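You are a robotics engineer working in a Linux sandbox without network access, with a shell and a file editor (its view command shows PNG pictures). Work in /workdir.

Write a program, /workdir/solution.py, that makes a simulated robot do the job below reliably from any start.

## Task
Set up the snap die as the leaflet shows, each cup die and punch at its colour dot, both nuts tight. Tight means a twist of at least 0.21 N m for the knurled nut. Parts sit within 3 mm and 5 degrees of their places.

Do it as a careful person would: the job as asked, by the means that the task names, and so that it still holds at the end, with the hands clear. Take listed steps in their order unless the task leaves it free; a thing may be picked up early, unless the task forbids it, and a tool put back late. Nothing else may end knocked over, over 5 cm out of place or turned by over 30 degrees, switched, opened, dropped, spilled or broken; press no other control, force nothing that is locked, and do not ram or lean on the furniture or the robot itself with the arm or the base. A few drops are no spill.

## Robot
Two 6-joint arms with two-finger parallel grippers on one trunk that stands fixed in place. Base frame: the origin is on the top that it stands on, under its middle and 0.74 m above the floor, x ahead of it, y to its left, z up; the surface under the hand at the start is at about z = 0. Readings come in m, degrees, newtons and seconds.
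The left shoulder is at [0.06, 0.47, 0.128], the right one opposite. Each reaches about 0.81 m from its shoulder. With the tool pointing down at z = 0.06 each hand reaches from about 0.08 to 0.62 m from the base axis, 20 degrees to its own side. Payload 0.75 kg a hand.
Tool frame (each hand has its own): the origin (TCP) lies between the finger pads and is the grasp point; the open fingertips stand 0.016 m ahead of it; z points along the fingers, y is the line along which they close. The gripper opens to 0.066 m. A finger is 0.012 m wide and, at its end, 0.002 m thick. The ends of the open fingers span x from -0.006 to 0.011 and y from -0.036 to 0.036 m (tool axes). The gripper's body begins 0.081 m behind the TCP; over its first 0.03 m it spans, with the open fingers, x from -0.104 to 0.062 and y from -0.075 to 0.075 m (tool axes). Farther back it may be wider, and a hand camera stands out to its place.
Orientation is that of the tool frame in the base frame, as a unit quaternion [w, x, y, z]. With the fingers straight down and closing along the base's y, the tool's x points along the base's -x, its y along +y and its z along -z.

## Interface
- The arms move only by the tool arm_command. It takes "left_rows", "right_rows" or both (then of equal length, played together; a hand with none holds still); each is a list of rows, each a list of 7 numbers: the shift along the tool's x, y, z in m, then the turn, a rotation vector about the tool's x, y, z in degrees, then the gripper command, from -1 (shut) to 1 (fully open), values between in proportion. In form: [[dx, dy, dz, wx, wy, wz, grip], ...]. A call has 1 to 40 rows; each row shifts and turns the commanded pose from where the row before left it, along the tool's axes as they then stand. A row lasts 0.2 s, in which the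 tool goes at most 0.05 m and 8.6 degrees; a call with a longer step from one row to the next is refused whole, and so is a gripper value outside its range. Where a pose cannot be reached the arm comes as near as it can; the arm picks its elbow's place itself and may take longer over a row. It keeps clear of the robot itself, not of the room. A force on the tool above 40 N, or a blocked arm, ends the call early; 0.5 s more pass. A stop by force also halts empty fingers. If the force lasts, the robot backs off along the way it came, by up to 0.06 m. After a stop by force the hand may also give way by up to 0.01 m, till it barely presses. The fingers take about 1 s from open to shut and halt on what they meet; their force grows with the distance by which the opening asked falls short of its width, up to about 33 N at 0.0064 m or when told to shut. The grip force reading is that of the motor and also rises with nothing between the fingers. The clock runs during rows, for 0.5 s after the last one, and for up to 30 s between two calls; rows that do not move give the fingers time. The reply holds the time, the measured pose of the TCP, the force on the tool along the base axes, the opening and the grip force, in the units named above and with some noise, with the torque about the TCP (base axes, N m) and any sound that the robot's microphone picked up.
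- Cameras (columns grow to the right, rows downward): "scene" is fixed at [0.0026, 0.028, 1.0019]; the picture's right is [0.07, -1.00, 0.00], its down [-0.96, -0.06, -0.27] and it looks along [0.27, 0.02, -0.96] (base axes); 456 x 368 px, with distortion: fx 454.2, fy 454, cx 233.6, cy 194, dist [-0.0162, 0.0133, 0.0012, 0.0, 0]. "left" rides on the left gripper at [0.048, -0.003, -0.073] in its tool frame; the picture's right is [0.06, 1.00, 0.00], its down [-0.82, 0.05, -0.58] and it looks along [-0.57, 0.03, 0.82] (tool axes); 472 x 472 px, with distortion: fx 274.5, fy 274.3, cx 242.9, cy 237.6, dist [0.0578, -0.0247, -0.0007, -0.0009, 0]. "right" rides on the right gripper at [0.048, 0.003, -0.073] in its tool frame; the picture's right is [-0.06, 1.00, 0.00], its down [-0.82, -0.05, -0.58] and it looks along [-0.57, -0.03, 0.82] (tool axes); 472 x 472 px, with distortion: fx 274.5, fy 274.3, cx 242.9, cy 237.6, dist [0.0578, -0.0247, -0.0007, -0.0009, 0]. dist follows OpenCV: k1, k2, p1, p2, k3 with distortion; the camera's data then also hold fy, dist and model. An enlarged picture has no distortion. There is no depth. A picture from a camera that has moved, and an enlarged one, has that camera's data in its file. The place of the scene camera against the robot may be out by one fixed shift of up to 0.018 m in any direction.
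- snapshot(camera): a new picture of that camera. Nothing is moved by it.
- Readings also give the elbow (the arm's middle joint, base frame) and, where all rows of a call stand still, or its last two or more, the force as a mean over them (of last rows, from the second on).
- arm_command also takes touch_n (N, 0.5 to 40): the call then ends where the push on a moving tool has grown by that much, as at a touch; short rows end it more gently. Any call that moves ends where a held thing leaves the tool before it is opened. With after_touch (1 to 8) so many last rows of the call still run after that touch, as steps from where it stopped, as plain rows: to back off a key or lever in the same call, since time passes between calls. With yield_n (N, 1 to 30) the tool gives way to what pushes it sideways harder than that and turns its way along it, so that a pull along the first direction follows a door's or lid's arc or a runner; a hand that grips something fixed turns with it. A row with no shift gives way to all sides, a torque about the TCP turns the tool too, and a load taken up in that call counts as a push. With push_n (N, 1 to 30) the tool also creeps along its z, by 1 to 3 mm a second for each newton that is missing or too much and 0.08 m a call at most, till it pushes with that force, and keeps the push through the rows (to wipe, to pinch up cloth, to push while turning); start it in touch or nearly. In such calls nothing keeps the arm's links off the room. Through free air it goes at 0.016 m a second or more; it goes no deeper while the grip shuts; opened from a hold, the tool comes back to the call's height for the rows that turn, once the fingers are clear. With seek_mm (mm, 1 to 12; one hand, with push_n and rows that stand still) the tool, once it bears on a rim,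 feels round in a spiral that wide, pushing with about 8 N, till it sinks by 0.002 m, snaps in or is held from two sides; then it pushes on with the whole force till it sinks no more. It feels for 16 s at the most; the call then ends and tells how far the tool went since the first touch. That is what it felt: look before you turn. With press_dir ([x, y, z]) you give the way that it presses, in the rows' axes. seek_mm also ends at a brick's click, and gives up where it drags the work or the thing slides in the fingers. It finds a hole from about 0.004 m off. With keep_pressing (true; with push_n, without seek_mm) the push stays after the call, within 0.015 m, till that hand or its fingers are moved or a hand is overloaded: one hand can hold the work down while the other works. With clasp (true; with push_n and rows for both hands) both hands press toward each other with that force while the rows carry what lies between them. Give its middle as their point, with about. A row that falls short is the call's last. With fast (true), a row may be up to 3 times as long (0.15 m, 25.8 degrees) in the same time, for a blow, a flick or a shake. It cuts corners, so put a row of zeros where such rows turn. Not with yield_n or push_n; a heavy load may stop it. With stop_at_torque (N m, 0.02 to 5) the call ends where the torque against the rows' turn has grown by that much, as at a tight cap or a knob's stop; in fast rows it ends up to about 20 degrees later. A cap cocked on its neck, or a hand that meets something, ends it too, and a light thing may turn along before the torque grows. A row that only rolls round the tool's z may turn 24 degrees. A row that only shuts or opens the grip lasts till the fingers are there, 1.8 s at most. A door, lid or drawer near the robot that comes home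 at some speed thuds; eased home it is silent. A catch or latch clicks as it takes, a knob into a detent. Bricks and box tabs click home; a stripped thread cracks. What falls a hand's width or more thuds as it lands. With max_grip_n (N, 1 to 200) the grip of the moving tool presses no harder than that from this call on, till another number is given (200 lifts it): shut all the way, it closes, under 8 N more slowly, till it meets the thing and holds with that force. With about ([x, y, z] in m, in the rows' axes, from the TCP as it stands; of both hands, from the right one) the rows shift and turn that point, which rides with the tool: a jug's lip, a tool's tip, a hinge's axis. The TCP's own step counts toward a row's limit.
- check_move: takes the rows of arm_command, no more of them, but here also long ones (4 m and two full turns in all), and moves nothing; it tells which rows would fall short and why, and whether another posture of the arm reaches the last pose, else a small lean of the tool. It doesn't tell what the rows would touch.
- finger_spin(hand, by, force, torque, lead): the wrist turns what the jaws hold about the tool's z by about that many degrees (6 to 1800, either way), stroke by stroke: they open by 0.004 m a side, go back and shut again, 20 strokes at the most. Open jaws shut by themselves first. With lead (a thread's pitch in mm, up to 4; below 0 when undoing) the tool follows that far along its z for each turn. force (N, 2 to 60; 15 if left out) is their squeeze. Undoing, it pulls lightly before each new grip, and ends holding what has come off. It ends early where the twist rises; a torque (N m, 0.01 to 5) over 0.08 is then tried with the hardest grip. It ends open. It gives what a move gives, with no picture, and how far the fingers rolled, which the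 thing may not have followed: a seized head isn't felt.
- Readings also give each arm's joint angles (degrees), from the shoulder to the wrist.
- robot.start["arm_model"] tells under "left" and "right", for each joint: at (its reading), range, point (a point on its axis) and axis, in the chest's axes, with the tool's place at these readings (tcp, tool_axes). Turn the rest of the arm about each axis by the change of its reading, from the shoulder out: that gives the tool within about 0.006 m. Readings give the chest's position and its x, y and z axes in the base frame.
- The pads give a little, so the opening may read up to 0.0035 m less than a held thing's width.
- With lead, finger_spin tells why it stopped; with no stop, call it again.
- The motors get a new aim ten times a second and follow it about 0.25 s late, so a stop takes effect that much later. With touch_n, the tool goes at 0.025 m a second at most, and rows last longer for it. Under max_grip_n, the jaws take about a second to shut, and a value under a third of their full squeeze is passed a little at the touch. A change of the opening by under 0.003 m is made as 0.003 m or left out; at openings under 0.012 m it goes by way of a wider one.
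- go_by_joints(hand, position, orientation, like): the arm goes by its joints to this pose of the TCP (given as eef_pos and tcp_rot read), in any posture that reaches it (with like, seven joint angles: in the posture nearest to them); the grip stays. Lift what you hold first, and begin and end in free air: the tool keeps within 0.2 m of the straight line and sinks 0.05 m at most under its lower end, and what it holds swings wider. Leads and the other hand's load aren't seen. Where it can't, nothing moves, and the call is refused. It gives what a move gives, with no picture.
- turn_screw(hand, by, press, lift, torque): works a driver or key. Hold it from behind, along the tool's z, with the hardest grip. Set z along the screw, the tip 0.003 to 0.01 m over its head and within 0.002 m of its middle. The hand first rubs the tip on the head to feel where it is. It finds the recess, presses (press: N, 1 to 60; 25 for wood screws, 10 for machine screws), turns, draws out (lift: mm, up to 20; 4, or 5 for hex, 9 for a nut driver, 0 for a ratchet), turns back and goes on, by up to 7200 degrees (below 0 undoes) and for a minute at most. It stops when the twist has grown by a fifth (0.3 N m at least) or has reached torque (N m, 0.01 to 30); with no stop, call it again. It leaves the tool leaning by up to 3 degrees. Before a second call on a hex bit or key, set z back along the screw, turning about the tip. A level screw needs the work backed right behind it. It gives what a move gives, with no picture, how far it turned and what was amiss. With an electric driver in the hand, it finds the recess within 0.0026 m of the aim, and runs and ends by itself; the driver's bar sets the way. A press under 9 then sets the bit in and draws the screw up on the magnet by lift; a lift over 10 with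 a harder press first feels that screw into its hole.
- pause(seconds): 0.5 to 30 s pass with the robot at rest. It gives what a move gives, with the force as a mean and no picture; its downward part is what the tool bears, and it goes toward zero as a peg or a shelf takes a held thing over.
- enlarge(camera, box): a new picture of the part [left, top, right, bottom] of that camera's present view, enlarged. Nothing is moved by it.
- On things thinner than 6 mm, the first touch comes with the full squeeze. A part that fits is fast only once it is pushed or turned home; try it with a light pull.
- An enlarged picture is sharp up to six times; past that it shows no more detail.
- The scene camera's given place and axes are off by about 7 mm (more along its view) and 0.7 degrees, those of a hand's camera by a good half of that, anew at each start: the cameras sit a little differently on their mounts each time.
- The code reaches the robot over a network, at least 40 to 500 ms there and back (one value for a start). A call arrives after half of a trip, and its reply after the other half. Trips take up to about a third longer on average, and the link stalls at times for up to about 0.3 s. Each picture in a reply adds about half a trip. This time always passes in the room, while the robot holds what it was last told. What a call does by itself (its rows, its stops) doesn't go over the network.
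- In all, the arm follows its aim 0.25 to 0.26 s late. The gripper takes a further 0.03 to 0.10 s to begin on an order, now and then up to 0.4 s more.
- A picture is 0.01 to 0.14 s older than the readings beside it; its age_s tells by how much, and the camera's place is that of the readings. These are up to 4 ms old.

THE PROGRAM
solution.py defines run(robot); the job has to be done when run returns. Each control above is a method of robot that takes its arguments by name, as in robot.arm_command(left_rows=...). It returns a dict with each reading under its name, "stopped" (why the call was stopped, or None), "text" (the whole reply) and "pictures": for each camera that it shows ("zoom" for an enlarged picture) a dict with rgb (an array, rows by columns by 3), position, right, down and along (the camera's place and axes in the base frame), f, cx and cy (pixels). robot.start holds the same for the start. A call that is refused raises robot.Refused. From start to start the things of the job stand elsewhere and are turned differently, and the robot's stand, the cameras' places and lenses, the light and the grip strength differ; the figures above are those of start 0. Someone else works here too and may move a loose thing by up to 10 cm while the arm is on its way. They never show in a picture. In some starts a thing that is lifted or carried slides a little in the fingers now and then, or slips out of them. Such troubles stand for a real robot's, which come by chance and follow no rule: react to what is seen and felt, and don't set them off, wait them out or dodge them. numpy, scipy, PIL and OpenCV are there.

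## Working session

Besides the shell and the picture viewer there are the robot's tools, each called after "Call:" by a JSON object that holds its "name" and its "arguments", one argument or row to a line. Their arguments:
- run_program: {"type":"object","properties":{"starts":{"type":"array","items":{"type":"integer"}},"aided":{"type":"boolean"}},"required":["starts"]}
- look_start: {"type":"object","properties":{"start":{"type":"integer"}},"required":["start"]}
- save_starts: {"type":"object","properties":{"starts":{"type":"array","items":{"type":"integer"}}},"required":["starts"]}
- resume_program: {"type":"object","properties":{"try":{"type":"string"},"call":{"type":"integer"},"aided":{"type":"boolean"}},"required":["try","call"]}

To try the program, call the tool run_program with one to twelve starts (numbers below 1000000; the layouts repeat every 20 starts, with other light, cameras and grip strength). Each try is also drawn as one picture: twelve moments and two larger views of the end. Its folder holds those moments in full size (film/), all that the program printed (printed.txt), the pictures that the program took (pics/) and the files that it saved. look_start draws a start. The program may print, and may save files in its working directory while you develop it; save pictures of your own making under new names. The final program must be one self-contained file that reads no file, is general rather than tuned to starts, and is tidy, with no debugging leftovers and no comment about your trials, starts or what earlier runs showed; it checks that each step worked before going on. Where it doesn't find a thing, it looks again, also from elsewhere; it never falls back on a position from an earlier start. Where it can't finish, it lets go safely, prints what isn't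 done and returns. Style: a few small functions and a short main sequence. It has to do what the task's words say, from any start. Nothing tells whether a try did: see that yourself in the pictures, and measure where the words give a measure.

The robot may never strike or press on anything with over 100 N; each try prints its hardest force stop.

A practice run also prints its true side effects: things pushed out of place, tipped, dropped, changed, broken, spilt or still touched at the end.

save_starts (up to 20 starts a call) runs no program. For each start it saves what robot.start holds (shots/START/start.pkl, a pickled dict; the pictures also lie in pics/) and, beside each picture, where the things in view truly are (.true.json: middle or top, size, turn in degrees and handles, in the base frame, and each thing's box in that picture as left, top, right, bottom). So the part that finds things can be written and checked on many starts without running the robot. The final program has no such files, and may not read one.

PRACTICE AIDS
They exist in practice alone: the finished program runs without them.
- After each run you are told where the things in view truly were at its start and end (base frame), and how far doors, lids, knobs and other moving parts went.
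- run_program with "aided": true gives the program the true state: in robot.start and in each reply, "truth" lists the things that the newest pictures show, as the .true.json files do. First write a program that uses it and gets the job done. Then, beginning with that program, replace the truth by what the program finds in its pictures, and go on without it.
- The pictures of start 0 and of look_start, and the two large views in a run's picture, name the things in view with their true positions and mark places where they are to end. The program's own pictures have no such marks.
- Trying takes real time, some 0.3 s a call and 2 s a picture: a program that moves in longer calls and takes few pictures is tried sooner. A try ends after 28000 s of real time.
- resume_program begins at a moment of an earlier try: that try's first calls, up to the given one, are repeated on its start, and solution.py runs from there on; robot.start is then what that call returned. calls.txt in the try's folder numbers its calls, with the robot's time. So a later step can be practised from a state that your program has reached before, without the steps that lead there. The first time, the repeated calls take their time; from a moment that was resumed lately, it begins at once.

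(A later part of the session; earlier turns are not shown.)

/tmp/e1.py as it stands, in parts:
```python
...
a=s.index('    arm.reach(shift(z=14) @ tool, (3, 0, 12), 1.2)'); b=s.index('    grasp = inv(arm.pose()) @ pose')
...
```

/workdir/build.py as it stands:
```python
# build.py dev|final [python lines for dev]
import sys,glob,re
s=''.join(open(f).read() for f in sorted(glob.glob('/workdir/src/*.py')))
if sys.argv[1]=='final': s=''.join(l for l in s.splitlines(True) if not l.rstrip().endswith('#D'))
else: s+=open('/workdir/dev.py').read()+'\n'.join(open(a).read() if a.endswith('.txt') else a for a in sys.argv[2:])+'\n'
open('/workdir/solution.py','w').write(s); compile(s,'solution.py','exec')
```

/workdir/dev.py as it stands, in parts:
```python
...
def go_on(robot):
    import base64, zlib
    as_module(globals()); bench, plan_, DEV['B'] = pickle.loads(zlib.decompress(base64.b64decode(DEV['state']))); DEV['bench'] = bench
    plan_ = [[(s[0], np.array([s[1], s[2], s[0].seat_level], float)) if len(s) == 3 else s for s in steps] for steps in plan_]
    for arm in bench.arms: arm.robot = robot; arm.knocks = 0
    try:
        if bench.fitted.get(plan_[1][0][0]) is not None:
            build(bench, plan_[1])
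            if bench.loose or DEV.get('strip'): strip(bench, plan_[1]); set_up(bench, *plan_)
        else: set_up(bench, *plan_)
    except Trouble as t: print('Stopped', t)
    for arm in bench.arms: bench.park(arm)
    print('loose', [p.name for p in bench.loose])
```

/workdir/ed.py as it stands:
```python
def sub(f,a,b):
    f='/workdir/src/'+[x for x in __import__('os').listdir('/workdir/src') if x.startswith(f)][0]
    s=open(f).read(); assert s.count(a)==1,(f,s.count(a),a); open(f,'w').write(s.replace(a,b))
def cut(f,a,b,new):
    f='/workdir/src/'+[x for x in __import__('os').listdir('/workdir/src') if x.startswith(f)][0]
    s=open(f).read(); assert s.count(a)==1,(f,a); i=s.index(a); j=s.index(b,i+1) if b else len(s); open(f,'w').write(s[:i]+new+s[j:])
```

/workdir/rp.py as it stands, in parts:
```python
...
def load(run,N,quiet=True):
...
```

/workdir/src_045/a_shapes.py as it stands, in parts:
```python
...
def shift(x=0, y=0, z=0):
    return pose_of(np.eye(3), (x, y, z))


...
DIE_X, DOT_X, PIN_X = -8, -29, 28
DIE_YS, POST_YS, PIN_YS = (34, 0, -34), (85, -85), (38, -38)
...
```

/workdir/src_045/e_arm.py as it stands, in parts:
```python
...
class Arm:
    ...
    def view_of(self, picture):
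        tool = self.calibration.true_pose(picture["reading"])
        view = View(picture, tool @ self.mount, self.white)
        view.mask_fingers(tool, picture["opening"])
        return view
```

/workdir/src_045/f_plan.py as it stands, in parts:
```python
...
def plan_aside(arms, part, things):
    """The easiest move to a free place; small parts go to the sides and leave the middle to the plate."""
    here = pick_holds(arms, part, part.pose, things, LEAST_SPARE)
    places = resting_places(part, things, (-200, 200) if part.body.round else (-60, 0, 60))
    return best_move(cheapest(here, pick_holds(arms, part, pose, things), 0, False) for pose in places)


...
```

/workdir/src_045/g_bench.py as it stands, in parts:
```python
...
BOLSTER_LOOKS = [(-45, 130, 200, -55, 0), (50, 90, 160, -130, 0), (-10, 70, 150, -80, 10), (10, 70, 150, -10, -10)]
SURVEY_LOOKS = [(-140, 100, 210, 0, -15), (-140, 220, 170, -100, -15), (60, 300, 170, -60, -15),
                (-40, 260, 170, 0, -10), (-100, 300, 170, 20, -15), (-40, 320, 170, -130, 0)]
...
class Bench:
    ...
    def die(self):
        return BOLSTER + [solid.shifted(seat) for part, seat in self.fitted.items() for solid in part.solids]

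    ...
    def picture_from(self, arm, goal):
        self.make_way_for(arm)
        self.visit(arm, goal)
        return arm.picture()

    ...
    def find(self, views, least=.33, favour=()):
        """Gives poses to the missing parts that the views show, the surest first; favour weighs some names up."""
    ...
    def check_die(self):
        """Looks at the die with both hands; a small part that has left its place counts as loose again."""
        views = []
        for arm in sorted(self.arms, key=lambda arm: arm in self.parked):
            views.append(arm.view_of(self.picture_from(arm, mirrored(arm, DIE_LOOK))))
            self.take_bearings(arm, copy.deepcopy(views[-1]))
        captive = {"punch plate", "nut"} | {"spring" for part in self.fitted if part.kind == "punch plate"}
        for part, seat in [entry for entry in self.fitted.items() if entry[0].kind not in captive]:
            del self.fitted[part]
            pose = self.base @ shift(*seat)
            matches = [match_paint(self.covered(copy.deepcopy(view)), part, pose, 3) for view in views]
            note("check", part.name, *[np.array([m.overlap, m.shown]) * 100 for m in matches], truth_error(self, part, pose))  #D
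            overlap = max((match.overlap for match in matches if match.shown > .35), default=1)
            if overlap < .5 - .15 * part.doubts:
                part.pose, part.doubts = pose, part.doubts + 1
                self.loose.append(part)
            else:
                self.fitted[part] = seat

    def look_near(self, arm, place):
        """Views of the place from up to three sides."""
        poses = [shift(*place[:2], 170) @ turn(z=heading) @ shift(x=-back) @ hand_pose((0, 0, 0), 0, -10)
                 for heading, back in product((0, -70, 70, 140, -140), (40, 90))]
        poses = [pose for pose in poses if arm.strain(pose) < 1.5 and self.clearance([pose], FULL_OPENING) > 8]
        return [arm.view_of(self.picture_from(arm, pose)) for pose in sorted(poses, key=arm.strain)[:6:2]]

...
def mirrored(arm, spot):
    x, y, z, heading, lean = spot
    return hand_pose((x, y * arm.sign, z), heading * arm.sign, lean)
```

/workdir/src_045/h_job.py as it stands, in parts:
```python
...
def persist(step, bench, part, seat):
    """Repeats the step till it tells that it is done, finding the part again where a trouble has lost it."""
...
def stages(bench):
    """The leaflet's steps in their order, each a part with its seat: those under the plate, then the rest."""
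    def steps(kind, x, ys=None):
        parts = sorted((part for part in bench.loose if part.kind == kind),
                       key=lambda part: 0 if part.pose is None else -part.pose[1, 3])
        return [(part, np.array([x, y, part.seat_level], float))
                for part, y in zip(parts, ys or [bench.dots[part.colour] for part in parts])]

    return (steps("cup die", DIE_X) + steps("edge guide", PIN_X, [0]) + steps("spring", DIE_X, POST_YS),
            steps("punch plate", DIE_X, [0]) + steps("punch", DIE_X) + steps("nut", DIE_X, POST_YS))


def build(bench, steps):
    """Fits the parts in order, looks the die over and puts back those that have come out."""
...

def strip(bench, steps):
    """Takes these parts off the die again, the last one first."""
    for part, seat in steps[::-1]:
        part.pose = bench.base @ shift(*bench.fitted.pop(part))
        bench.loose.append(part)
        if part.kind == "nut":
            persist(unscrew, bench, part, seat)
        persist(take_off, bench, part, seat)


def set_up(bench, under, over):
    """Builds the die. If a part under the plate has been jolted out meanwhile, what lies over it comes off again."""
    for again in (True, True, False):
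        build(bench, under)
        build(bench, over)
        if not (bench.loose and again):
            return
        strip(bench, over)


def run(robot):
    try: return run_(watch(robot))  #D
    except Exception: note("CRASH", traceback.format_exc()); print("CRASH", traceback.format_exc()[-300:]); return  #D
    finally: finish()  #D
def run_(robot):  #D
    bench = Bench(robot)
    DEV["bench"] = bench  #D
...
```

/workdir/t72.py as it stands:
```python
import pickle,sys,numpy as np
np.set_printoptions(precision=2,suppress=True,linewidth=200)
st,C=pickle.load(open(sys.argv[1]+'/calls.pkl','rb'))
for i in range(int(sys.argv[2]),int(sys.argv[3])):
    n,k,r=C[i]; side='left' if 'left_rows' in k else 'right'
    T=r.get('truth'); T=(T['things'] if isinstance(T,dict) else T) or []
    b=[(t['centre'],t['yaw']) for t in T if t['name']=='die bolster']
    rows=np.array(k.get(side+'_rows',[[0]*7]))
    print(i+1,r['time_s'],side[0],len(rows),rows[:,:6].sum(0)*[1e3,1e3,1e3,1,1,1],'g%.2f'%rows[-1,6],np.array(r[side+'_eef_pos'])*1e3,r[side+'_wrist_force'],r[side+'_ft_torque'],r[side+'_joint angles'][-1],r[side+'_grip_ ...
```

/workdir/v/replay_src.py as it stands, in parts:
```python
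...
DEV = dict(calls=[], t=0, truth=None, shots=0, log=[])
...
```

```bash
cd /workdir; sed -i "s/n,k,r=C\[i\];/n,k,r=C[i]\n    if 'time_s' not in r: continue\n    pass;/" t72.py; python t72.py runs/045_start3017 262 269 | cut -c1-250; ls runs/045_start3015/own | awk -F_ '$1>743' | tr '\n' ' '; python - <<'E'
import glob,cv2,numpy as np
F=[f for f in sorted(glob.glob('runs/045_start3015/own/*.png')) if 743<int(f.split('/')[-1][:4])<790][:15]
I=[]
for f in F:
    im=cv2.resize(cv2.imread(f)[::-1,::-1,::-1],(330,330),interpolation=cv2.INTER_AREA); cv2.putText(im,f.split('/')[-1][:6],(3,16),0,.6,(0,0,255),2); I.append(im)
while len(I)%5: I.append(I[0]*0)
cv2.imwrite('v/a.png',np.vstack([np.hstack(I[i:i+5]) for i in range(0,len(I),5)]))
E
```

```text
264 674.0 r 9 [ 2.25  0.89  9.02 -0.34  0.14 -0.3 ] g-1.00 [308.9 -11.6 149.9] [1.1, 1.2, 1.3] [-0.13, 0.14, 0.01] 2.0 0.0205 [([0.315, -0.045, 0.057], -90.0)] [0, 0, 0] 
266 678.0 r 8 [ 4.42  0.78 38.86  0.07  0.01 -0.01] g-1.00 [308.6 -11.  112.9] [0.1, 1.2, 1.5] [-0.09, 0.09, -0.02] 2.5 0.0205 [([0.315, -0.045, 0.057], -90.0)] [0, 0, 0] 
267 679.1 r 1 [0. 0. 0. 0. 0. 0.] g-0.05 [308.7 -11.2 111. ] [-2.1, -3.3, 0.1] [0.07, -0.02, 0.02] 2.5 0.0316 [([0.315, -0.045, 0.057], -90.0)] [8, 79, 92] 
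268 680.3 r 3 [ -8.41  -0.86 -58.64  -0.14  -2.91   0.12] g-0.05 [308.7 -11.2 145.8] [0.8, 0.1, -2.5] [0.12, -0.06, -0.01] 2.7 0.0316 [([0.315, -0.045, 0.057], -90.0)] [32, 90, 92] 
269 683.0 r 10 [38.72 -0.3  14.19  0.2   2.7   0.43] g-0.05 [292.2 -42.  150.9] [-1.6, -1.5, 0.1] [0.01, 0.01, 0.01] 3.4 0.0316 [([0.315, -0.045, 0.057], -90.0)] [32, 90, 92] 
0746_left.png 0748_left.png 0751_right.png 0753_right.png 0755_right.png 0757_right.png 0759_right.png 0761_right.png 0763_right.png 0765_right.png 0767_right.png 0769_right.png 0771_right.png 0774_left.png 0776_left.png 0778_left.png 0780_left.png 0782_left.png 0784_left.png 0786_left.png 0788_left.png 0791_right.png 0793_right.png 0795_right.png 0797_right.png 0799_right.png 0801_right.png 0803_right.png 0805_right.png 0808_left.png 0810_left.png 0812_left.png 0814_left.png 0816_left.png 0818_left.png 0820_left.png 0822_left.png 
```

View /workdir/v/a.png

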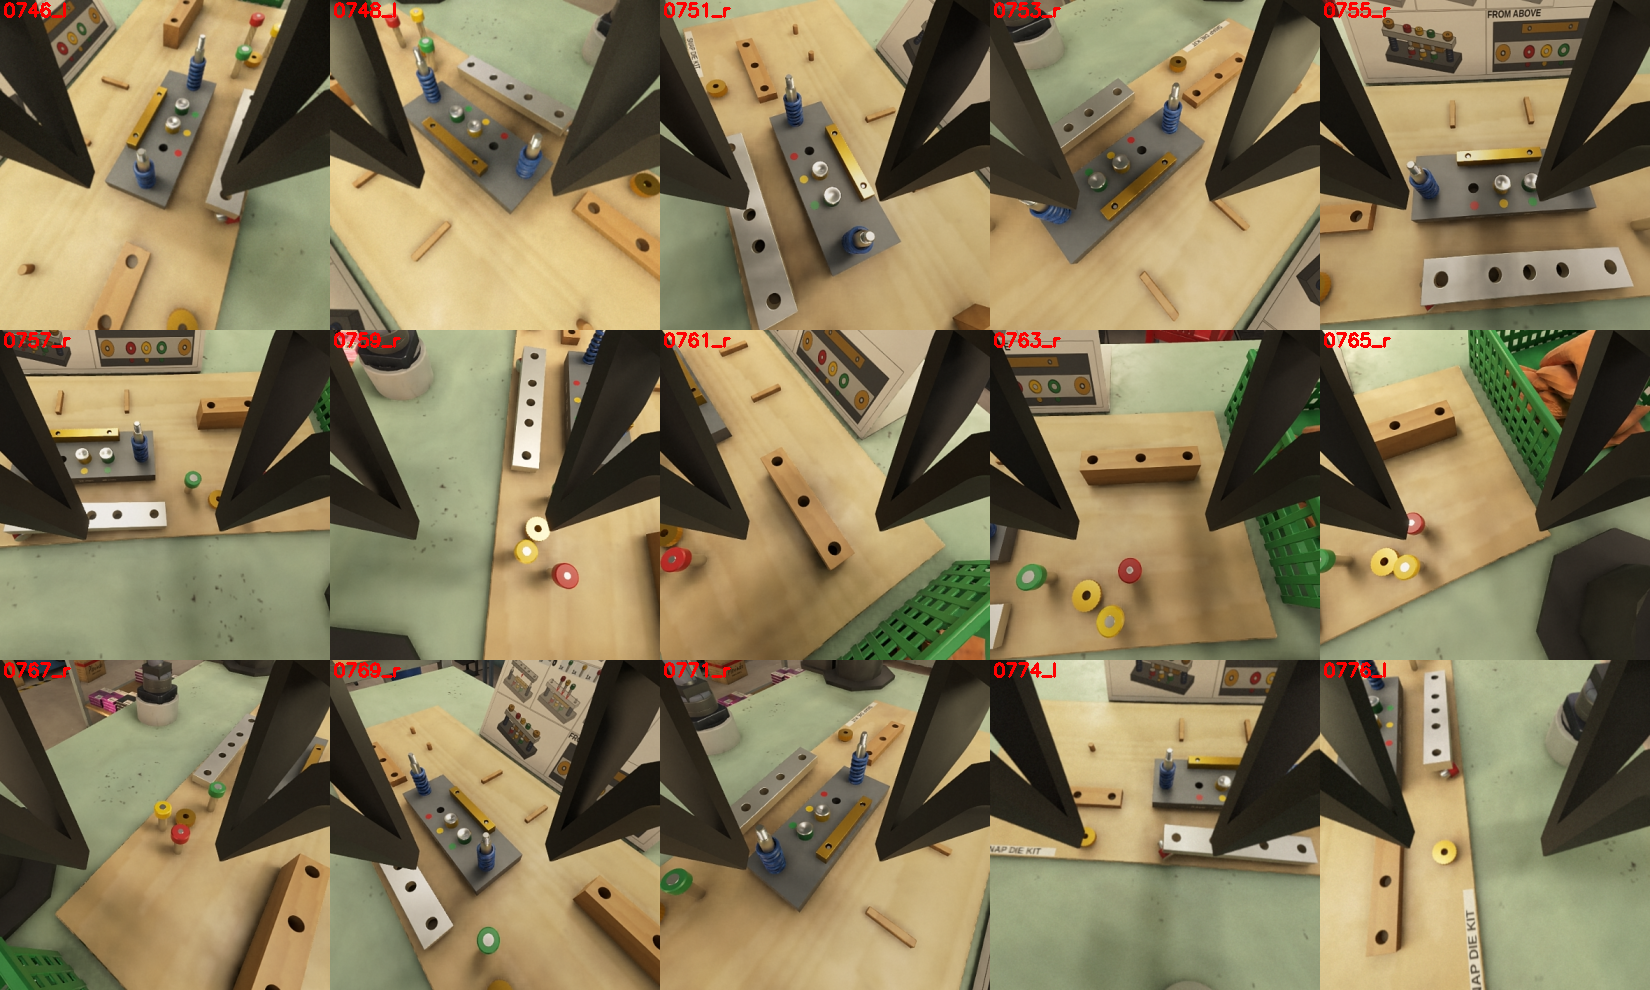

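```bash
cd /workdir; cat > t74.py <<'E'
import glob,re
n=0;Z=[]
for f in sorted(glob.glob('runs/03[5-9]_*/log.txt')+glob.glob('runs/04*/log.txt')):
    L=[l for l in open(f) if ' reach ' not in l and ' ways ' not in l and ' die 0' not in l]; n+=1; part=None; seen=False
    for i,l in enumerate(L):
        m=re.match(r'(\S+) == (?:put_on |take_off )?(.*?) \[',l)
        if m: part=m[2]
        m=re.match(r'\S+ lower (\w+) \[\S+ \S+ (\S+)\]',l)
        if m and part.endswith('punch') and 50<float(m[2])<70: Z.append(float(m[2]))
        if '!! cup' in l and not seen:
            seen=True; print(f[5:-8],part,'|',L[i-1].strip()[:75],'|',l.strip()[:50])
import numpy as np
print(n,len(Z),np.percentile(Z,[0,5,25,50,75,90,97,100]))
E
python t74.py
```

```text
039_start1015 nut | 292/712 lifted 27.60 [5.6 -0.0 20.5] | 292/715 !! cup [-2.0 26.0 44.0 2.0]
039_start1037 edge guide | 142/379 track 0.91 E(0.7 -0.6 -0.2) t180:0 | 142/382 !! cup [8.0 22.0 41.0 90.0]
040_start1015 None | 258/1739 TROUBLE the arm was stopped on its way | 0/1057 !! cup [-2.0 26.0 44.0 2.0]
041_start1015 None | 586/2516 check red punch [84.3 100.0] [81.5 100.0] E(-0.8 -0.7 0.0) t0:0 | 0/1057 !! cup [-2.0 26.0 44.0 2.0]
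042_start2009 edge guide | 140/424 == put_on edge guide [-184.0 -0.8 6.7] | 140/426 !! cup [-3.0 42.0 39.0 39.0]
043_start2015 nut | 512/1300 grasp [-0.6 0.4 -1.3 -0.0 0.1 0.4] | 512/1301 !! cup [-9.0 32.0 39.0 15.0]
044_start3006 nut | 416/1141 twist [0.0 28.0 39.0] [-0.0 2.5 0.4] nut y-42 z99 | 416/1142 !! cup [-2.0 -32.0 38.0 41.0]
045_start3015 nut | 409/1064   grip [0.2 -0.1 -0.2] 27.80 23.30 0.01 nut y-21 z105 | 409/1073 !! cup [-112.0 85.0 19.0 90.0]
045_start3017 red punch | 266/678 lower False [-8.5 33.8 59.4] [0.1 1.2 1.5] | 266/679 !! cup [-9.0 34.0 35.0 8.0]
81 243 [55.1  56.71 57.7  58.4  59.3  60.1  60.7  62.1 ]
```

```bash
cd /workdir; cat > /tmp/e3.py <<'E'
from ed import *
cut('h','def strip(bench, steps):','def run(robot):','''def strip(bench, steps):
    """Takes those of these parts that are fitted off the die again, the last one first."""
    for part, seat in steps[::-1]:
        if part in bench.fitted:
            part.pose = bench.base @ shift(*bench.fitted.pop(part))
            bench.loose.append(part)
            if part.kind == "nut":
                persist(unscrew, bench, part, seat)
            persist(take_off, bench, part, seat)


def set_up(bench, under, over, nuts):
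    """Builds the die. If a part under the plate has been jolted out meanwhile, what lies over it comes off again."""
    for again in (True, True, False):
        for steps in (under, over, over + nuts):
            build(bench, steps)
            strays = [part for part, _ in under if part in bench.loose]
            if strays:
                break
        if not (strays and again):
            return
        bench.find_strays(strays)
        strip(bench, over + nuts)


''')
sub('h','''those under the plate, then the rest."""''','''under the plate, from it on, and the nuts."""''')
sub('h','''steps("punch", DIE_X) + steps("nut", DIE_X, POST_YS))''','''steps("punch", DIE_X), steps("nut", DIE_X, POST_YS))''')
sub('g','''    def look_near(self, arm, place):''','''    def find_strays(self, parts):
        """Looks round for parts that have left their seats, lest something be put on top of them.
        Those that don't show are taken to be hidden where they were."""
        seats = {part: part.pose for part in parts}
        for part in parts:
            part.pose = None
        self.find([arm.view_of(self.picture_from(arm, mirrored(arm, spot)))
                   for arm, spot in product(self.arms, SURVEY_LOOKS + BOLSTER_LOOKS[:2])], .45)
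        for part, seat in seats.items():
            part.pose = seat if part.pose is None else part.pose

    def look_near(self, arm, place):''')
sub('f','(-200, 200) if part.body.round else (-60, 0, 60))','(-200, 200) if part.body.round else range(-120, 121, 60))')
s=open('dev.py').read()
a=s.index("        if bench.fitted.get(plan_[1][0][0])"); b=s.index("    except Trouble as t: print('Stopped', t)")
s=s[:a]+'''        if len(plan_) == 2: plan_ = [plan_[0], plan_[1][:-2], plan_[1][-2:]]
        if bench.fitted.get(plan_[1][0][0]) is not None:
            build(bench, plan_[1] + (plan_[2] if plan_[2][0][0] in bench.fitted else []))
            strays = [p for p, _ in plan_[0] if p in bench.loose]
            if strays: bench.find_strays(strays); strip(bench, plan_[1] + plan_[2])
        set_up(bench, *plan_)
'''+s[b:]
open('dev.py','w').write(s)
E
PYTHONPATH=. python /tmp/e3.py; diff -r src_045 src | grep -c '^[<>]'; cat mkres.py; awk -F/ '$1>=470 && $1<=483' runs/045_start3015/log.txt | grep -vE ' reach | ways ' | cut -c1-120;  awk -F/ '$1>=266 && $1<=272' runs/045_start3017/log.txt | grep -vE ' reach | ways |!! cup' | cut -c1-120
```

```text
44
# mkres.py src run N : saves the program's state after N calls in state.txt
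import rp,sys,glob,pickle,base64,zlib
def source(extra=''):
    G={}
    s=''.join(open(f).read() for f in sorted(glob.glob('/workdir/%s/*.py'%sys.argv[1])))+open('/workdir/dev.py').read()+'''
_stages=stages
def stages(b): DEV['plan']=_stages(b); return DEV['plan']
'''
    exec(compile(s,'x','exec'),G); return G
rp.source=source
G=rp.load('runs/'+sys.argv[2],int(sys.argv[3])); G['as_module'](G); b=G['bench']
for a in b.arms: a.robot=None; a.reply=None
open('state_%s_%s.txt'%(sys.argv[2],sys.argv[3]),'w').write("DEV['state']='%s'"%base64.b64encode(zlib.compress(pickle.dumps((b,G['DEV']['plan'],G['DEV']['B'])))).decode())
print(len(G['DEV']['calls']),[p.name for p in b.loose])
471/1191 twist [0.0 20.0 17.0 13.0 8.0 7.0 5.0 -5.0 13.0 32.0 38.0] [0.1 -0.7 -0.5] nut y164 z99
472/1192 twist eased 0.10 nut y164 z99
476/1197 die 0.69 277.10 [-1.0 -0.2 0.3 0.0 -0.0 0.1] 27
476/1197 seated 0.86 0.89 [-0.0 0.2 -0.8 -0.2 -0.1 -0.0] E(0.2 -0.2 0.3) t0:0
478/1204 die 0.69 323.92 [-0.8 0.1 0.5 0.0 -0.0 -0.0] 27
481/1216 die 0.62 251.59 [-0.4 0.0 0.3 0.0 -0.0 0.1] 27
481/1216 check green cup die [84.0 99.9] [84.2 100.0] E(0.7 -0.0 -0.2) t0:0
481/1216 check red cup die [0.0 100.0] [0.0 100.0] E(0.6 34.0 -0.2) t0:0
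481/1216 check yellow cup die [79.2 100.0] [76.8 100.0] E(0.6 -0.0 -0.2) t0:0
481/1216 check edge guide [0.0 0.0] [0.0 0.0] E(-0.4 0.1 0.3) t0:0
481/1216 check yellow punch [60.9 100.0] [82.9 100.0] E(-0.4 -0.0 -0.7) t0:0
481/1216 check green punch [48.3 100.0] [84.4 100.0] E(0.7 -0.0 -0.7) t0:0
481/1216 check red punch [83.8 100.0] [81.4 100.0] E(0.6 -0.0 -0.7) t0:0
481/1216 == unscrew nut [-8.2 -85.0 101.8]
266/678 lower False [-8.5 33.8 59.4] [0.1 1.2 1.5]
270/683 die 0.66 124.74 [-0.4 -0.0 0.2 0.0 0.0 -0.1] 27
270/683 seated 0.63 0.78 [-0.1 0.0 -0.4 0.1 -0.1 0.0] E(0.6 0.0 -0.8) t0:2
270/683 == put_on nut [-92.3 -126.7 19.5]
272/690 inspect 1.02 0.96 E(0.6 -0.2 -0.1) t0:0
272/690 rolled E(0.6 -0.2 -0.1) t0:0
272/690 move right True 0.51 [-93.5 -129.3 30.1] [-0.3 -0.0 -1.0] [-8.3 84.8 118.3] [-0.3 0.0 -1.0]
```

```bash
cd /workdir; (python mkres.py src_045 045_start3015 476 > /tmp/m1.txt 2>&1 &  python mkres.py src_045 045_start3017 270 > /tmp/m2.txt 2>&1; wait); cat /tmp/m1.txt /tmp/m2.txt; cat > t75.py <<'E'
import glob,re,collections,numpy as np
R=collections.defaultdict(list)
for f in sorted(glob.glob('runs/03[5-9]_*/log.txt')+glob.glob('runs/04*/log.txt')):
    plate=False
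    for l in open(f):
        if '== put_on punch plate' in l: plate=True
        if '== take_off punch plate' in l: plate=False
        m=re.match(r'(\S+) check (.*?) \[(\S+) (\S+)\] \[(\S+) (\S+)\] E\((.*?)\) t\d+:(\d+)',l)
        if m:
            o=max([float(m[i]) for i in (3,5) if float(m[i+1])>35],default=100); e=np.array(m[7].split(),float)
            k=re.sub('red |green |yellow ','',m[2]); t=int(m[8]); bad=(min(t,180-t)>5 or abs(e[2])>3.5 or abs(e[:2]).max()>12)
            R[k,plate,bool(bad)].append((o,f[5:-8],m[2],t))
for k,v in sorted(R.items()):
    v.sort(); print(k,len(v),[x[0] for x in v[:8]], v[0][1:] if not k[2] else [(x[0],x[3]) for x in v[-6:]])
E
python t75.py
```

```text
punch plate: the fingers could not get at it
476 []
270 ['nut', 'nut']
('cup die', False, False) 346 [61.3, 69.0, 69.7, 72.2, 72.8, 73.6, 73.8, 74.0] ('039_start1037', 'yellow cup die', 0)
('cup die', False, True) 8 [0.0, 0.0, 0.0, 34.7, 34.9, 35.5, 47.5, 48.1] [(0.0, 34), (34.7, 2), (34.9, 2), (35.5, 2), (47.5, 39), (48.1, 34)]
('cup die', True, False) 147 [74.9, 76.2, 76.2, 76.3, 76.5, 76.6, 76.8, 76.9] ('045_start3011', 'yellow cup die', 0)
('cup die', True, True) 6 [0.0, 15.3, 27.1, 34.9, 46.8, 56.7] [(0.0, 0), (15.3, 39), (27.1, 3), (34.9, 90), (46.8, 92), (56.7, 24)]
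('edge guide', False, False) 118 [74.7, 75.2, 75.5, 76.2, 76.9, 78.2, 78.3, 78.4] ('044_start3002', 'edge guide', 0)
('edge guide', True, False) 51 [100, 100, 100, 100, 100, 100, 100, 100] ('041_start1015', 'edge guide', 0)
('nut', False, False) 66 [23.3, 24.0, 24.0, 24.1, 24.4, 24.6, 25.9, 26.0] ('039_start234', 'nut', 0)
('punch', False, False) 105 [49.1, 49.8, 49.8, 51.0, 53.3, 56.7, 59.2, 63.3] ('035_start148', 'yellow punch', 0)
('punch', True, False) 153 [47.4, 47.9, 54.1, 55.1, 58.1, 61.9, 67.3, 69.8] ('043_start2017', 'yellow punch', 0)
('punch plate', False, False) 33 [100, 100, 100, 100, 100, 100, 100, 100] ('035_start131', 'punch plate', 0)
('spring', False, False) 232 [53.7, 59.1, 59.2, 61.7, 62.4, 62.4, 63.8, 64.0] ('043_start2015', 'spring', 0)
```

```bash
cd /workdir; cat > /tmp/e4.py <<'E'
from ed import *
sub('g','''            if overlap < .5 - .15 * part.doubts:''','''            if overlap < (.63 if part.kind == "cup die" else .5) - .15 * part.doubts:''')
E
PYTHONPATH=. python /tmp/e4.py; cp -r src src_046
python - <<'E'
a=open('/workdir/state_045_start3015_476.txt').read().replace("DEV['state']","SA"); b=open('/workdir/state_045_start3017_270.txt').read().replace("DEV['state']","SB")
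open('/workdir/state_both.txt','w').write(a+'\n'+b+'''
_run=run
def run(robot):
    DEV['state']=SA if robot.start.get('time_s',0)>1000 or robot.pause(seconds=.5)['time_s']>1000 else SB
    return _run(robot)
''')
E
python build.py dev state_both.txt; sed -n '476p' runs/045_start3015/calls.txt;  sed -n '270p' runs/045_start3017/calls.txt
```

```text
476 1197.6 s snapshot
270 683.1 s snapshot
```

Call:
{"name": "resume_program", "arguments": {
  "try": "045_start3015",
  "call": 476,
  "aided": true
}}

```text
start 3015: the program ran to its end; ended at 2748 s after 592 calls; force stops 1, the hardest at 40 N; side effects: none; picture: runs/046_start3015/film.png
truly, at the start (base frame, m): cup die middle [0.285, 0.18, 0.024], turned -90.0 degrees; snap punch middle [0.352, -0.334, 0.034], turned -19.0 degrees; cup die middle [0.218, 0.151, 0.022], turned 169.0 degrees; snap punch middle [0.41, -0.137, 0.034], turned -86.0 degrees; cup die middle [0.253, 0.323, 0.022], turned -62.0 degrees; snap punch middle [0.439, -0.285, 0.034], turned -72.0 degrees; die spring middle [0.436, 0.268, 0.032], turned -109.0 degrees; die spring middle [0.349, 0.145, 0.032], turned 65.0 degrees; edge guide middle [0.204, -0.113, 0.016], turned 144.0 degrees; punch plate middle [0.474, 0.042, 0.021], turned -88.0 degrees; knurled nut middle [0.263, -0.19, 0.016], turned -25.0 degrees; knurled nut middle [0.236, -0.24, 0.016], turned -167.0 degrees; die bolster middle [0.315, -0.045, 0.057], turned -90.0 degrees; snap die kit board middle [0.345, -0.045, 0.025], turned -90.0 degrees; snap die leaflet middle [0.612, -0.045, 0.133], turned -90.0 degrees
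truly, at the end (base frame, m): cup die middle [0.306, -0.012, 0.033], turned -64.0 degrees; snap punch middle [0.306, -0.011, 0.079], turned 9.0 degrees; cup die middle [0.306, -0.045, 0.033], turned 136.0 degrees; snap punch middle [0.306, -0.045, 0.079], turned -32.0 degrees; cup die middle [0.306, -0.079, 0.033], turned -15.0 degrees; snap punch middle [0.306, -0.079, 0.079], turned -12.0 degrees; die spring middle [0.306, 0.04, 0.053], turned -107.0 degrees; die spring middle [0.306, -0.13, 0.053], turned 82.0 degrees; punch plate middle [0.306, -0.045, 0.084], turned 90.0 degrees; knurled nut middle [0.306, 0.04, 0.099], turned 81.0 degrees; knurled nut middle [0.306, -0.13, 0.099], turned -88.0 degrees; orange t-shirt middle [0.351, -0.568, 0.038], its own corners (two of the hem, then the upper outer ends) [[0.359, -0.648, 0.006], [0.347, -0.577, 0.005], [0.449, -0.519, 0.005], [0.275, -0.623, 0.005]], the middle of its top edge [0.375, -0.481, 0.012], 20% lying open; pressing basket middle [0.36, -0.572, 0.05], turned 0.0 degrees; die bolster middle [0.314, -0.045, 0.057], turned -90.0 degrees; snap die kit board middle [0.345, -0.046, 0.025], turned -90.0 degrees
loose []
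```

```bash
cd /workdir; grep -E '==|TROUBLE|!! |>>|find|push' runs/046_start3015/log.txt | cut -c1-130 | head -50; python - <<'E'
import pickle
st,C=pickle.load(open('runs/046_start3015/calls.pkl','rb'))
for i,(n,k,r) in enumerate(C):
    if r.get('stopped') and ('limit' in r['stopped'] or 'block' in r['stopped']): print(i+1,{a:b for a,b in k.items() if 'rows' not in a},r['stopped'][:200])
E
```

```text
0/1203 !! cup [-112.0 85.0 19.0 90.0]
38/1306 find red cup die 0.74 E(-5.0 -5.2 -4.4) t83:90
38/1306 == unscrew nut [-8.2 -85.1 102.0]
112/1521 == take_off nut [-9.1 -84.6 108.3]
128/1554 == unscrew nut [-9.2 85.3 101.3]
207/1779 == take_off nut [-8.0 85.2 109.0]
222/1812 == take_off red punch [-7.8 34.6 98.3]
241/1869 == take_off green punch [-8.2 -34.4 98.8]
250/1902   >> stopped in row 1 (right hand): the force on the tool passed its limit at 40 N (the readings are from after the stop)
258/1922 == take_off yellow punch [-8.1 -0.1 97.8]
276/1968 == take_off punch plate [-8.3 -0.4 84.8]
293/2002 == put_on red cup die [-113.4 82.5 15.2]
310/2063 == put_on red cup die [-100.6 14.7 25.3]
333/2119 == put_on punch plate [-100.0 -90.5 16.4]
353/2168 == put_on yellow punch [-60.8 -245.7 53.5]
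372/2212 == put_on green punch [-100.6 -154.4 53.2]
389/2251 == put_on red punch [-101.4 -244.5 52.7]
413/2314 == put_on nut [-100.1 199.5 21.4]
496/2511 == put_on nut [-79.2 -199.0 17.8]
250 {} stopped in row 1 (right hand): the force on the tool passed its limit at 40 N (the readings are from after the stop); the commanded pose is now the measured one
```

```bash
cd /workdir && python t72.py runs/046_start3015 245 254 2>&1 | cut -c1-400 | head -50
```

```text
246 1896.7 r 33 [ -4.5   17.73  17.55   4.01  -2.33 160.09] g0.07 [311.1 -84.9 134.6] [0.8, 1.4, 2.5] [-0.08, 0.08, -0.04] 133.6 0.0358 [([0.314, -0.045, 0.057], -90.0)] [90] 
248 1899.6 r 9 [ 1.18 -1.1  11.47  0.08 -0.05 -0.34] g0.07 [310.9 -84.6 122.8] [0.5, 0.4, 2.0] [-0.09, 0.1, 0.06] 133.3 0.0358 [([0.314, -0.045, 0.057], -90.0)] [90] 
249 1900.9 r 3 [ 2.58 -1.07 12.89  0.31  0.22  0.17] g0.07 [310.  -83.2 109.8] [0.3, 0.1, 1.8] [-0.11, 0.09, -0.01] 133.7 0.0358 [([0.314, -0.045, 0.057], -90.0)] [90] 
250 1902.1 r 1 [0. 0. 0. 0. 0. 0.] g-1.00 [309.6 -82.9 110.1] [0.4, 0.4, -2.0] [0.04, -0.06, -0.03] 133.5 0.0209 [([0.314, -0.045, 0.057], -90.0)] [90] stopped in row 1 (right hand): the force on the tool passed its limit at 40 N (t
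251 1903.7 r 4 [ -5.44   0.09 -49.53  -1.54   1.61  -0.03] g-1.00 [308.  -84.5 144.4] [1.8, 0.8, -4.8] [0.17, -0.14, 0.0] 133.1 0.0206 [([0.314, -0.045, 0.057], -90.0)] [90] 
252 1911.8 r 37 [  78.61  -78.1    70.32   -8.93    3.61 -159.51] g-1.00 [ 215.9 -206.    90. ] [0.5, -0.2, 1.8] [-0.15, 0.1, 0.02] -33.6 0.0206 [([0.314, -0.045, 0.057], -90.0)] [90] 
254 1914.9 r 9 [ 0.92 -1.55 19.59  0.31  2.07  0.26] g-1.00 [ 217.5 -205.3   70.7] [0.2, 1.0, 1.3] [-0.11, 0.1, 0.01] -31.6 0.0206 [([0.314, -0.045, 0.057], -90.0)] [90] 
```

```bash
cd /workdir && python build.py final && python -m py_compile solution.py && wc solution.py && grep -n -i -E "DEV|note\(|shot\(|#D|pickle|open\(|trial|truth|start [0-9]" solution.py | head -20; awk '{ if (length($0) > 120) c++ } END { print c }' solution.py; awk '{ if (length($0) > m) m = length($0) } END { print m }' solution.py
```

```text
 1788 11605 92785 solution.py
436:    trials = []
440:        trials.append((score.max(), (cells + np.unravel_index(score.argmax(), score.shape)) % score.shape))
441:    cells = max(trials, key=lambda trial: trial[0])[1]
963:        picture = self.robot.snapshot(camera=self.side)["pictures"][self.side]
15
128
```

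```bash
cd /workdir && python - <<'E'
import pickle
c = pickle.load(open('runs/046_start3015/calls.pkl','rb'))
print(type(c), len(c))
for i,x in enumerate(c):
    s = str(x)
    if 'passed its limit' in s:
        print(i, s[:2500])
E
awk '{ if (length($0) > 120) print NR": "length($0)": "$0 }' solution.py
```

```text
<class 'tuple'> 2
1 [('arm_command', {'right_rows': [[0.0002702847620812463, 6.715959787356951e-05, 0.0005968749227594401, -0.046427150938995944, 0.08870789058741994, -0.08022128331687184, 1.0], [0.0014243726858225898, 0.0007924966490429597, -0.015059362599130394, 1.2468287233665964, -1.843621381420648, 0.02090958422108492, 1.0], [-0.005706041419919103, 0.01130890115345045, -0.0010638987514003588, -0.006214873596556395, -0.06901880968433328, 7.3481625225867155, 1.0], [-0.003801181728571933, 0.012035644598603085, -0.0010486069760033275, -0.018780334512634927, -0.06652302129983917, 7.348211080773835, 1.0], [-0.00015822974190444938, 0.013910842037356985, -0.0010431852066178635, -0.41941664965507236, 0.43825594478171254, 7.40271783633434, 1.0], [0.0002710558643911813, 0.012475709576997928, -0.0009348220271667742, -0.0239128937153558, -0.04495132198752628, 7.347516667665769, 1.0], [0.0022641013424010764, 0.012225087979723413, -0.0009186696046131999, -0.03193380111925532, -0.039251990215314767, 7.347555849945453, 1.0], [0.004183895769947426, 0.011659210991317366, -0.0009025668160186058, -0.03871813789520144, -0.032177942499250205, 7.347594257798123, 1.0], [0.005981082491621607, 0.010795058868286645, -0.0008865141355787501, -0.044038423558952884, -0.023982216343673594, 7.347631888814207, 1.0], [0.0076098493899392425, 0.00965725537895409, -0.0008705120330182581, -0.04771688247579304, -0.014954248352646702, 7.3476687406172685, 1.0], [0.009029098613284717, 0.008277371565646006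, -0.0008545609735714379, -0.04963106719243086, -0.005410405935629255, 7.34770481086432, 1.0], [0.010203484952733306, 0.006693052857885164, -0.0008386614179648007, -0.04971772150104772, 0.004316315482319967, 7.347740097245673, 1.0], [-0.0035187642947818462, 0.0024199662052658655, -0.004675124130091319, -0.7606326365383773, -0.48198555538992277, -0.04168163208189762, 1.0], [-0.00020112529425344406, -0.0007120492630531885, -0.008350404445868265, -0.8526630970137877, 0.03115771696830529, -0.17504794351409164, 1.0], [0.0007517270912913432, -0.00030138758652748264, 0.01889026993072693, 2.2730790883400154, 1.1208931703823934, -0.28555123446984515, 1.0], [3.6197990209785755e-05, 0.00010470059370254603, 0.00138879855877758, 0.14336524752592578, -0.006331131145260256, 0.02841927300882797, 1.0], [3.9421552781533364e-05, 0.00010402971650495375, 0.0013868441751730813, 0.1432904674883961, -0.007024735509524229, 0.3279195290952465, 1.0], [4.3148678323063905e-05, 0.00010315867930572154, 0.0013861041054364306, 0.14321070782762416
191: 121:     return np.max([(solid.middle[2] + solid.half[2]) * (solid.distance(points * (1, 1, 0) + (0, 0, solid.middle[2])) < 0)
685: 121:     """The part, refitted near the best of these poses. Here its edges alone will do, for glare can bleach its colour."""
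687: 126:     fits = [fit_edges([view], part.solids, start, (3, 3, 1.5, 2, 2, 2), frame=shift(*part.middle(start))) for start in starts]
716: 126:     fits = [fit_edges([view], part.solids, start, np.repeat((2, 6), 3), frame=shift(*part.middle(start))) for start in starts]
746: 128:         rests = [laid_down(part, attitude, middle + step) for step in ((0, 0, 0), (4, 0, 0), (-4, 0, 0), (0, 4, 0), (0, -4, 0))]
750: 126:         fit = max((fit_edges([view], part.solids, rest, (3, 3, .4, tilt, tilt, 3), (6, 4, 3, 2, 2), shift(*part.middle(rest)))
941: 124:         marks = np.cumsum([0] + [max(norm(leg[:3]) / (30 if self.held else 40), norm(leg[3:]) / 7.5, 1e-6) for leg in legs])
1002: 122:             cost += 5 * (1 + tool[2, 2]) + 4 * tool[2, 1] ** 2 + 3 * max(0, tool[2, 0]) + .05 * (1 - tool[:3, 1] @ facing)
1046: 124:         attitudes = [yaw @ way for yaw in headings for way in (turn(x=90), turn(x=-90), turn(y=90), turn(y=-90), np.eye(4))]
1120: 122:             clear = min((distances(things, clouds) - room).min(), distances([(part.solids, part.pose)], clouds[:2]).min())
1136: 125: SEARCH_ROUNDS = [(SURVEY_LOOKS + BOLSTER_LOOKS[:2], .45, 1.15), (FURTHER_LOOKS + BOLSTER_LOOKS[2:], .33, 1.3), ([], .1, 1.5)]
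1166: 124:         others = self.loose_things(part) + [(other.solids, self.base @ shift(*seat)) for other, seat in self.fitted.items()]
1218: 124:         fits = [fit_edges([view], self.die, np.eye(4), np.repeat((5, 1.5), 3))] + ([search_bolster(view)] if search else [])
1552: 121:         fit = max((fit_edges([view], part.solids, shift(z=up) @ place, (.4, .4, 3, .7, .7, .7)) for up in (0, 4, 8, 14)),
1788: 121:     print(f"Not in place: {', '.join(part.name for part in bench.loose)}." if bench.loose else "The snap die is set up.")
```

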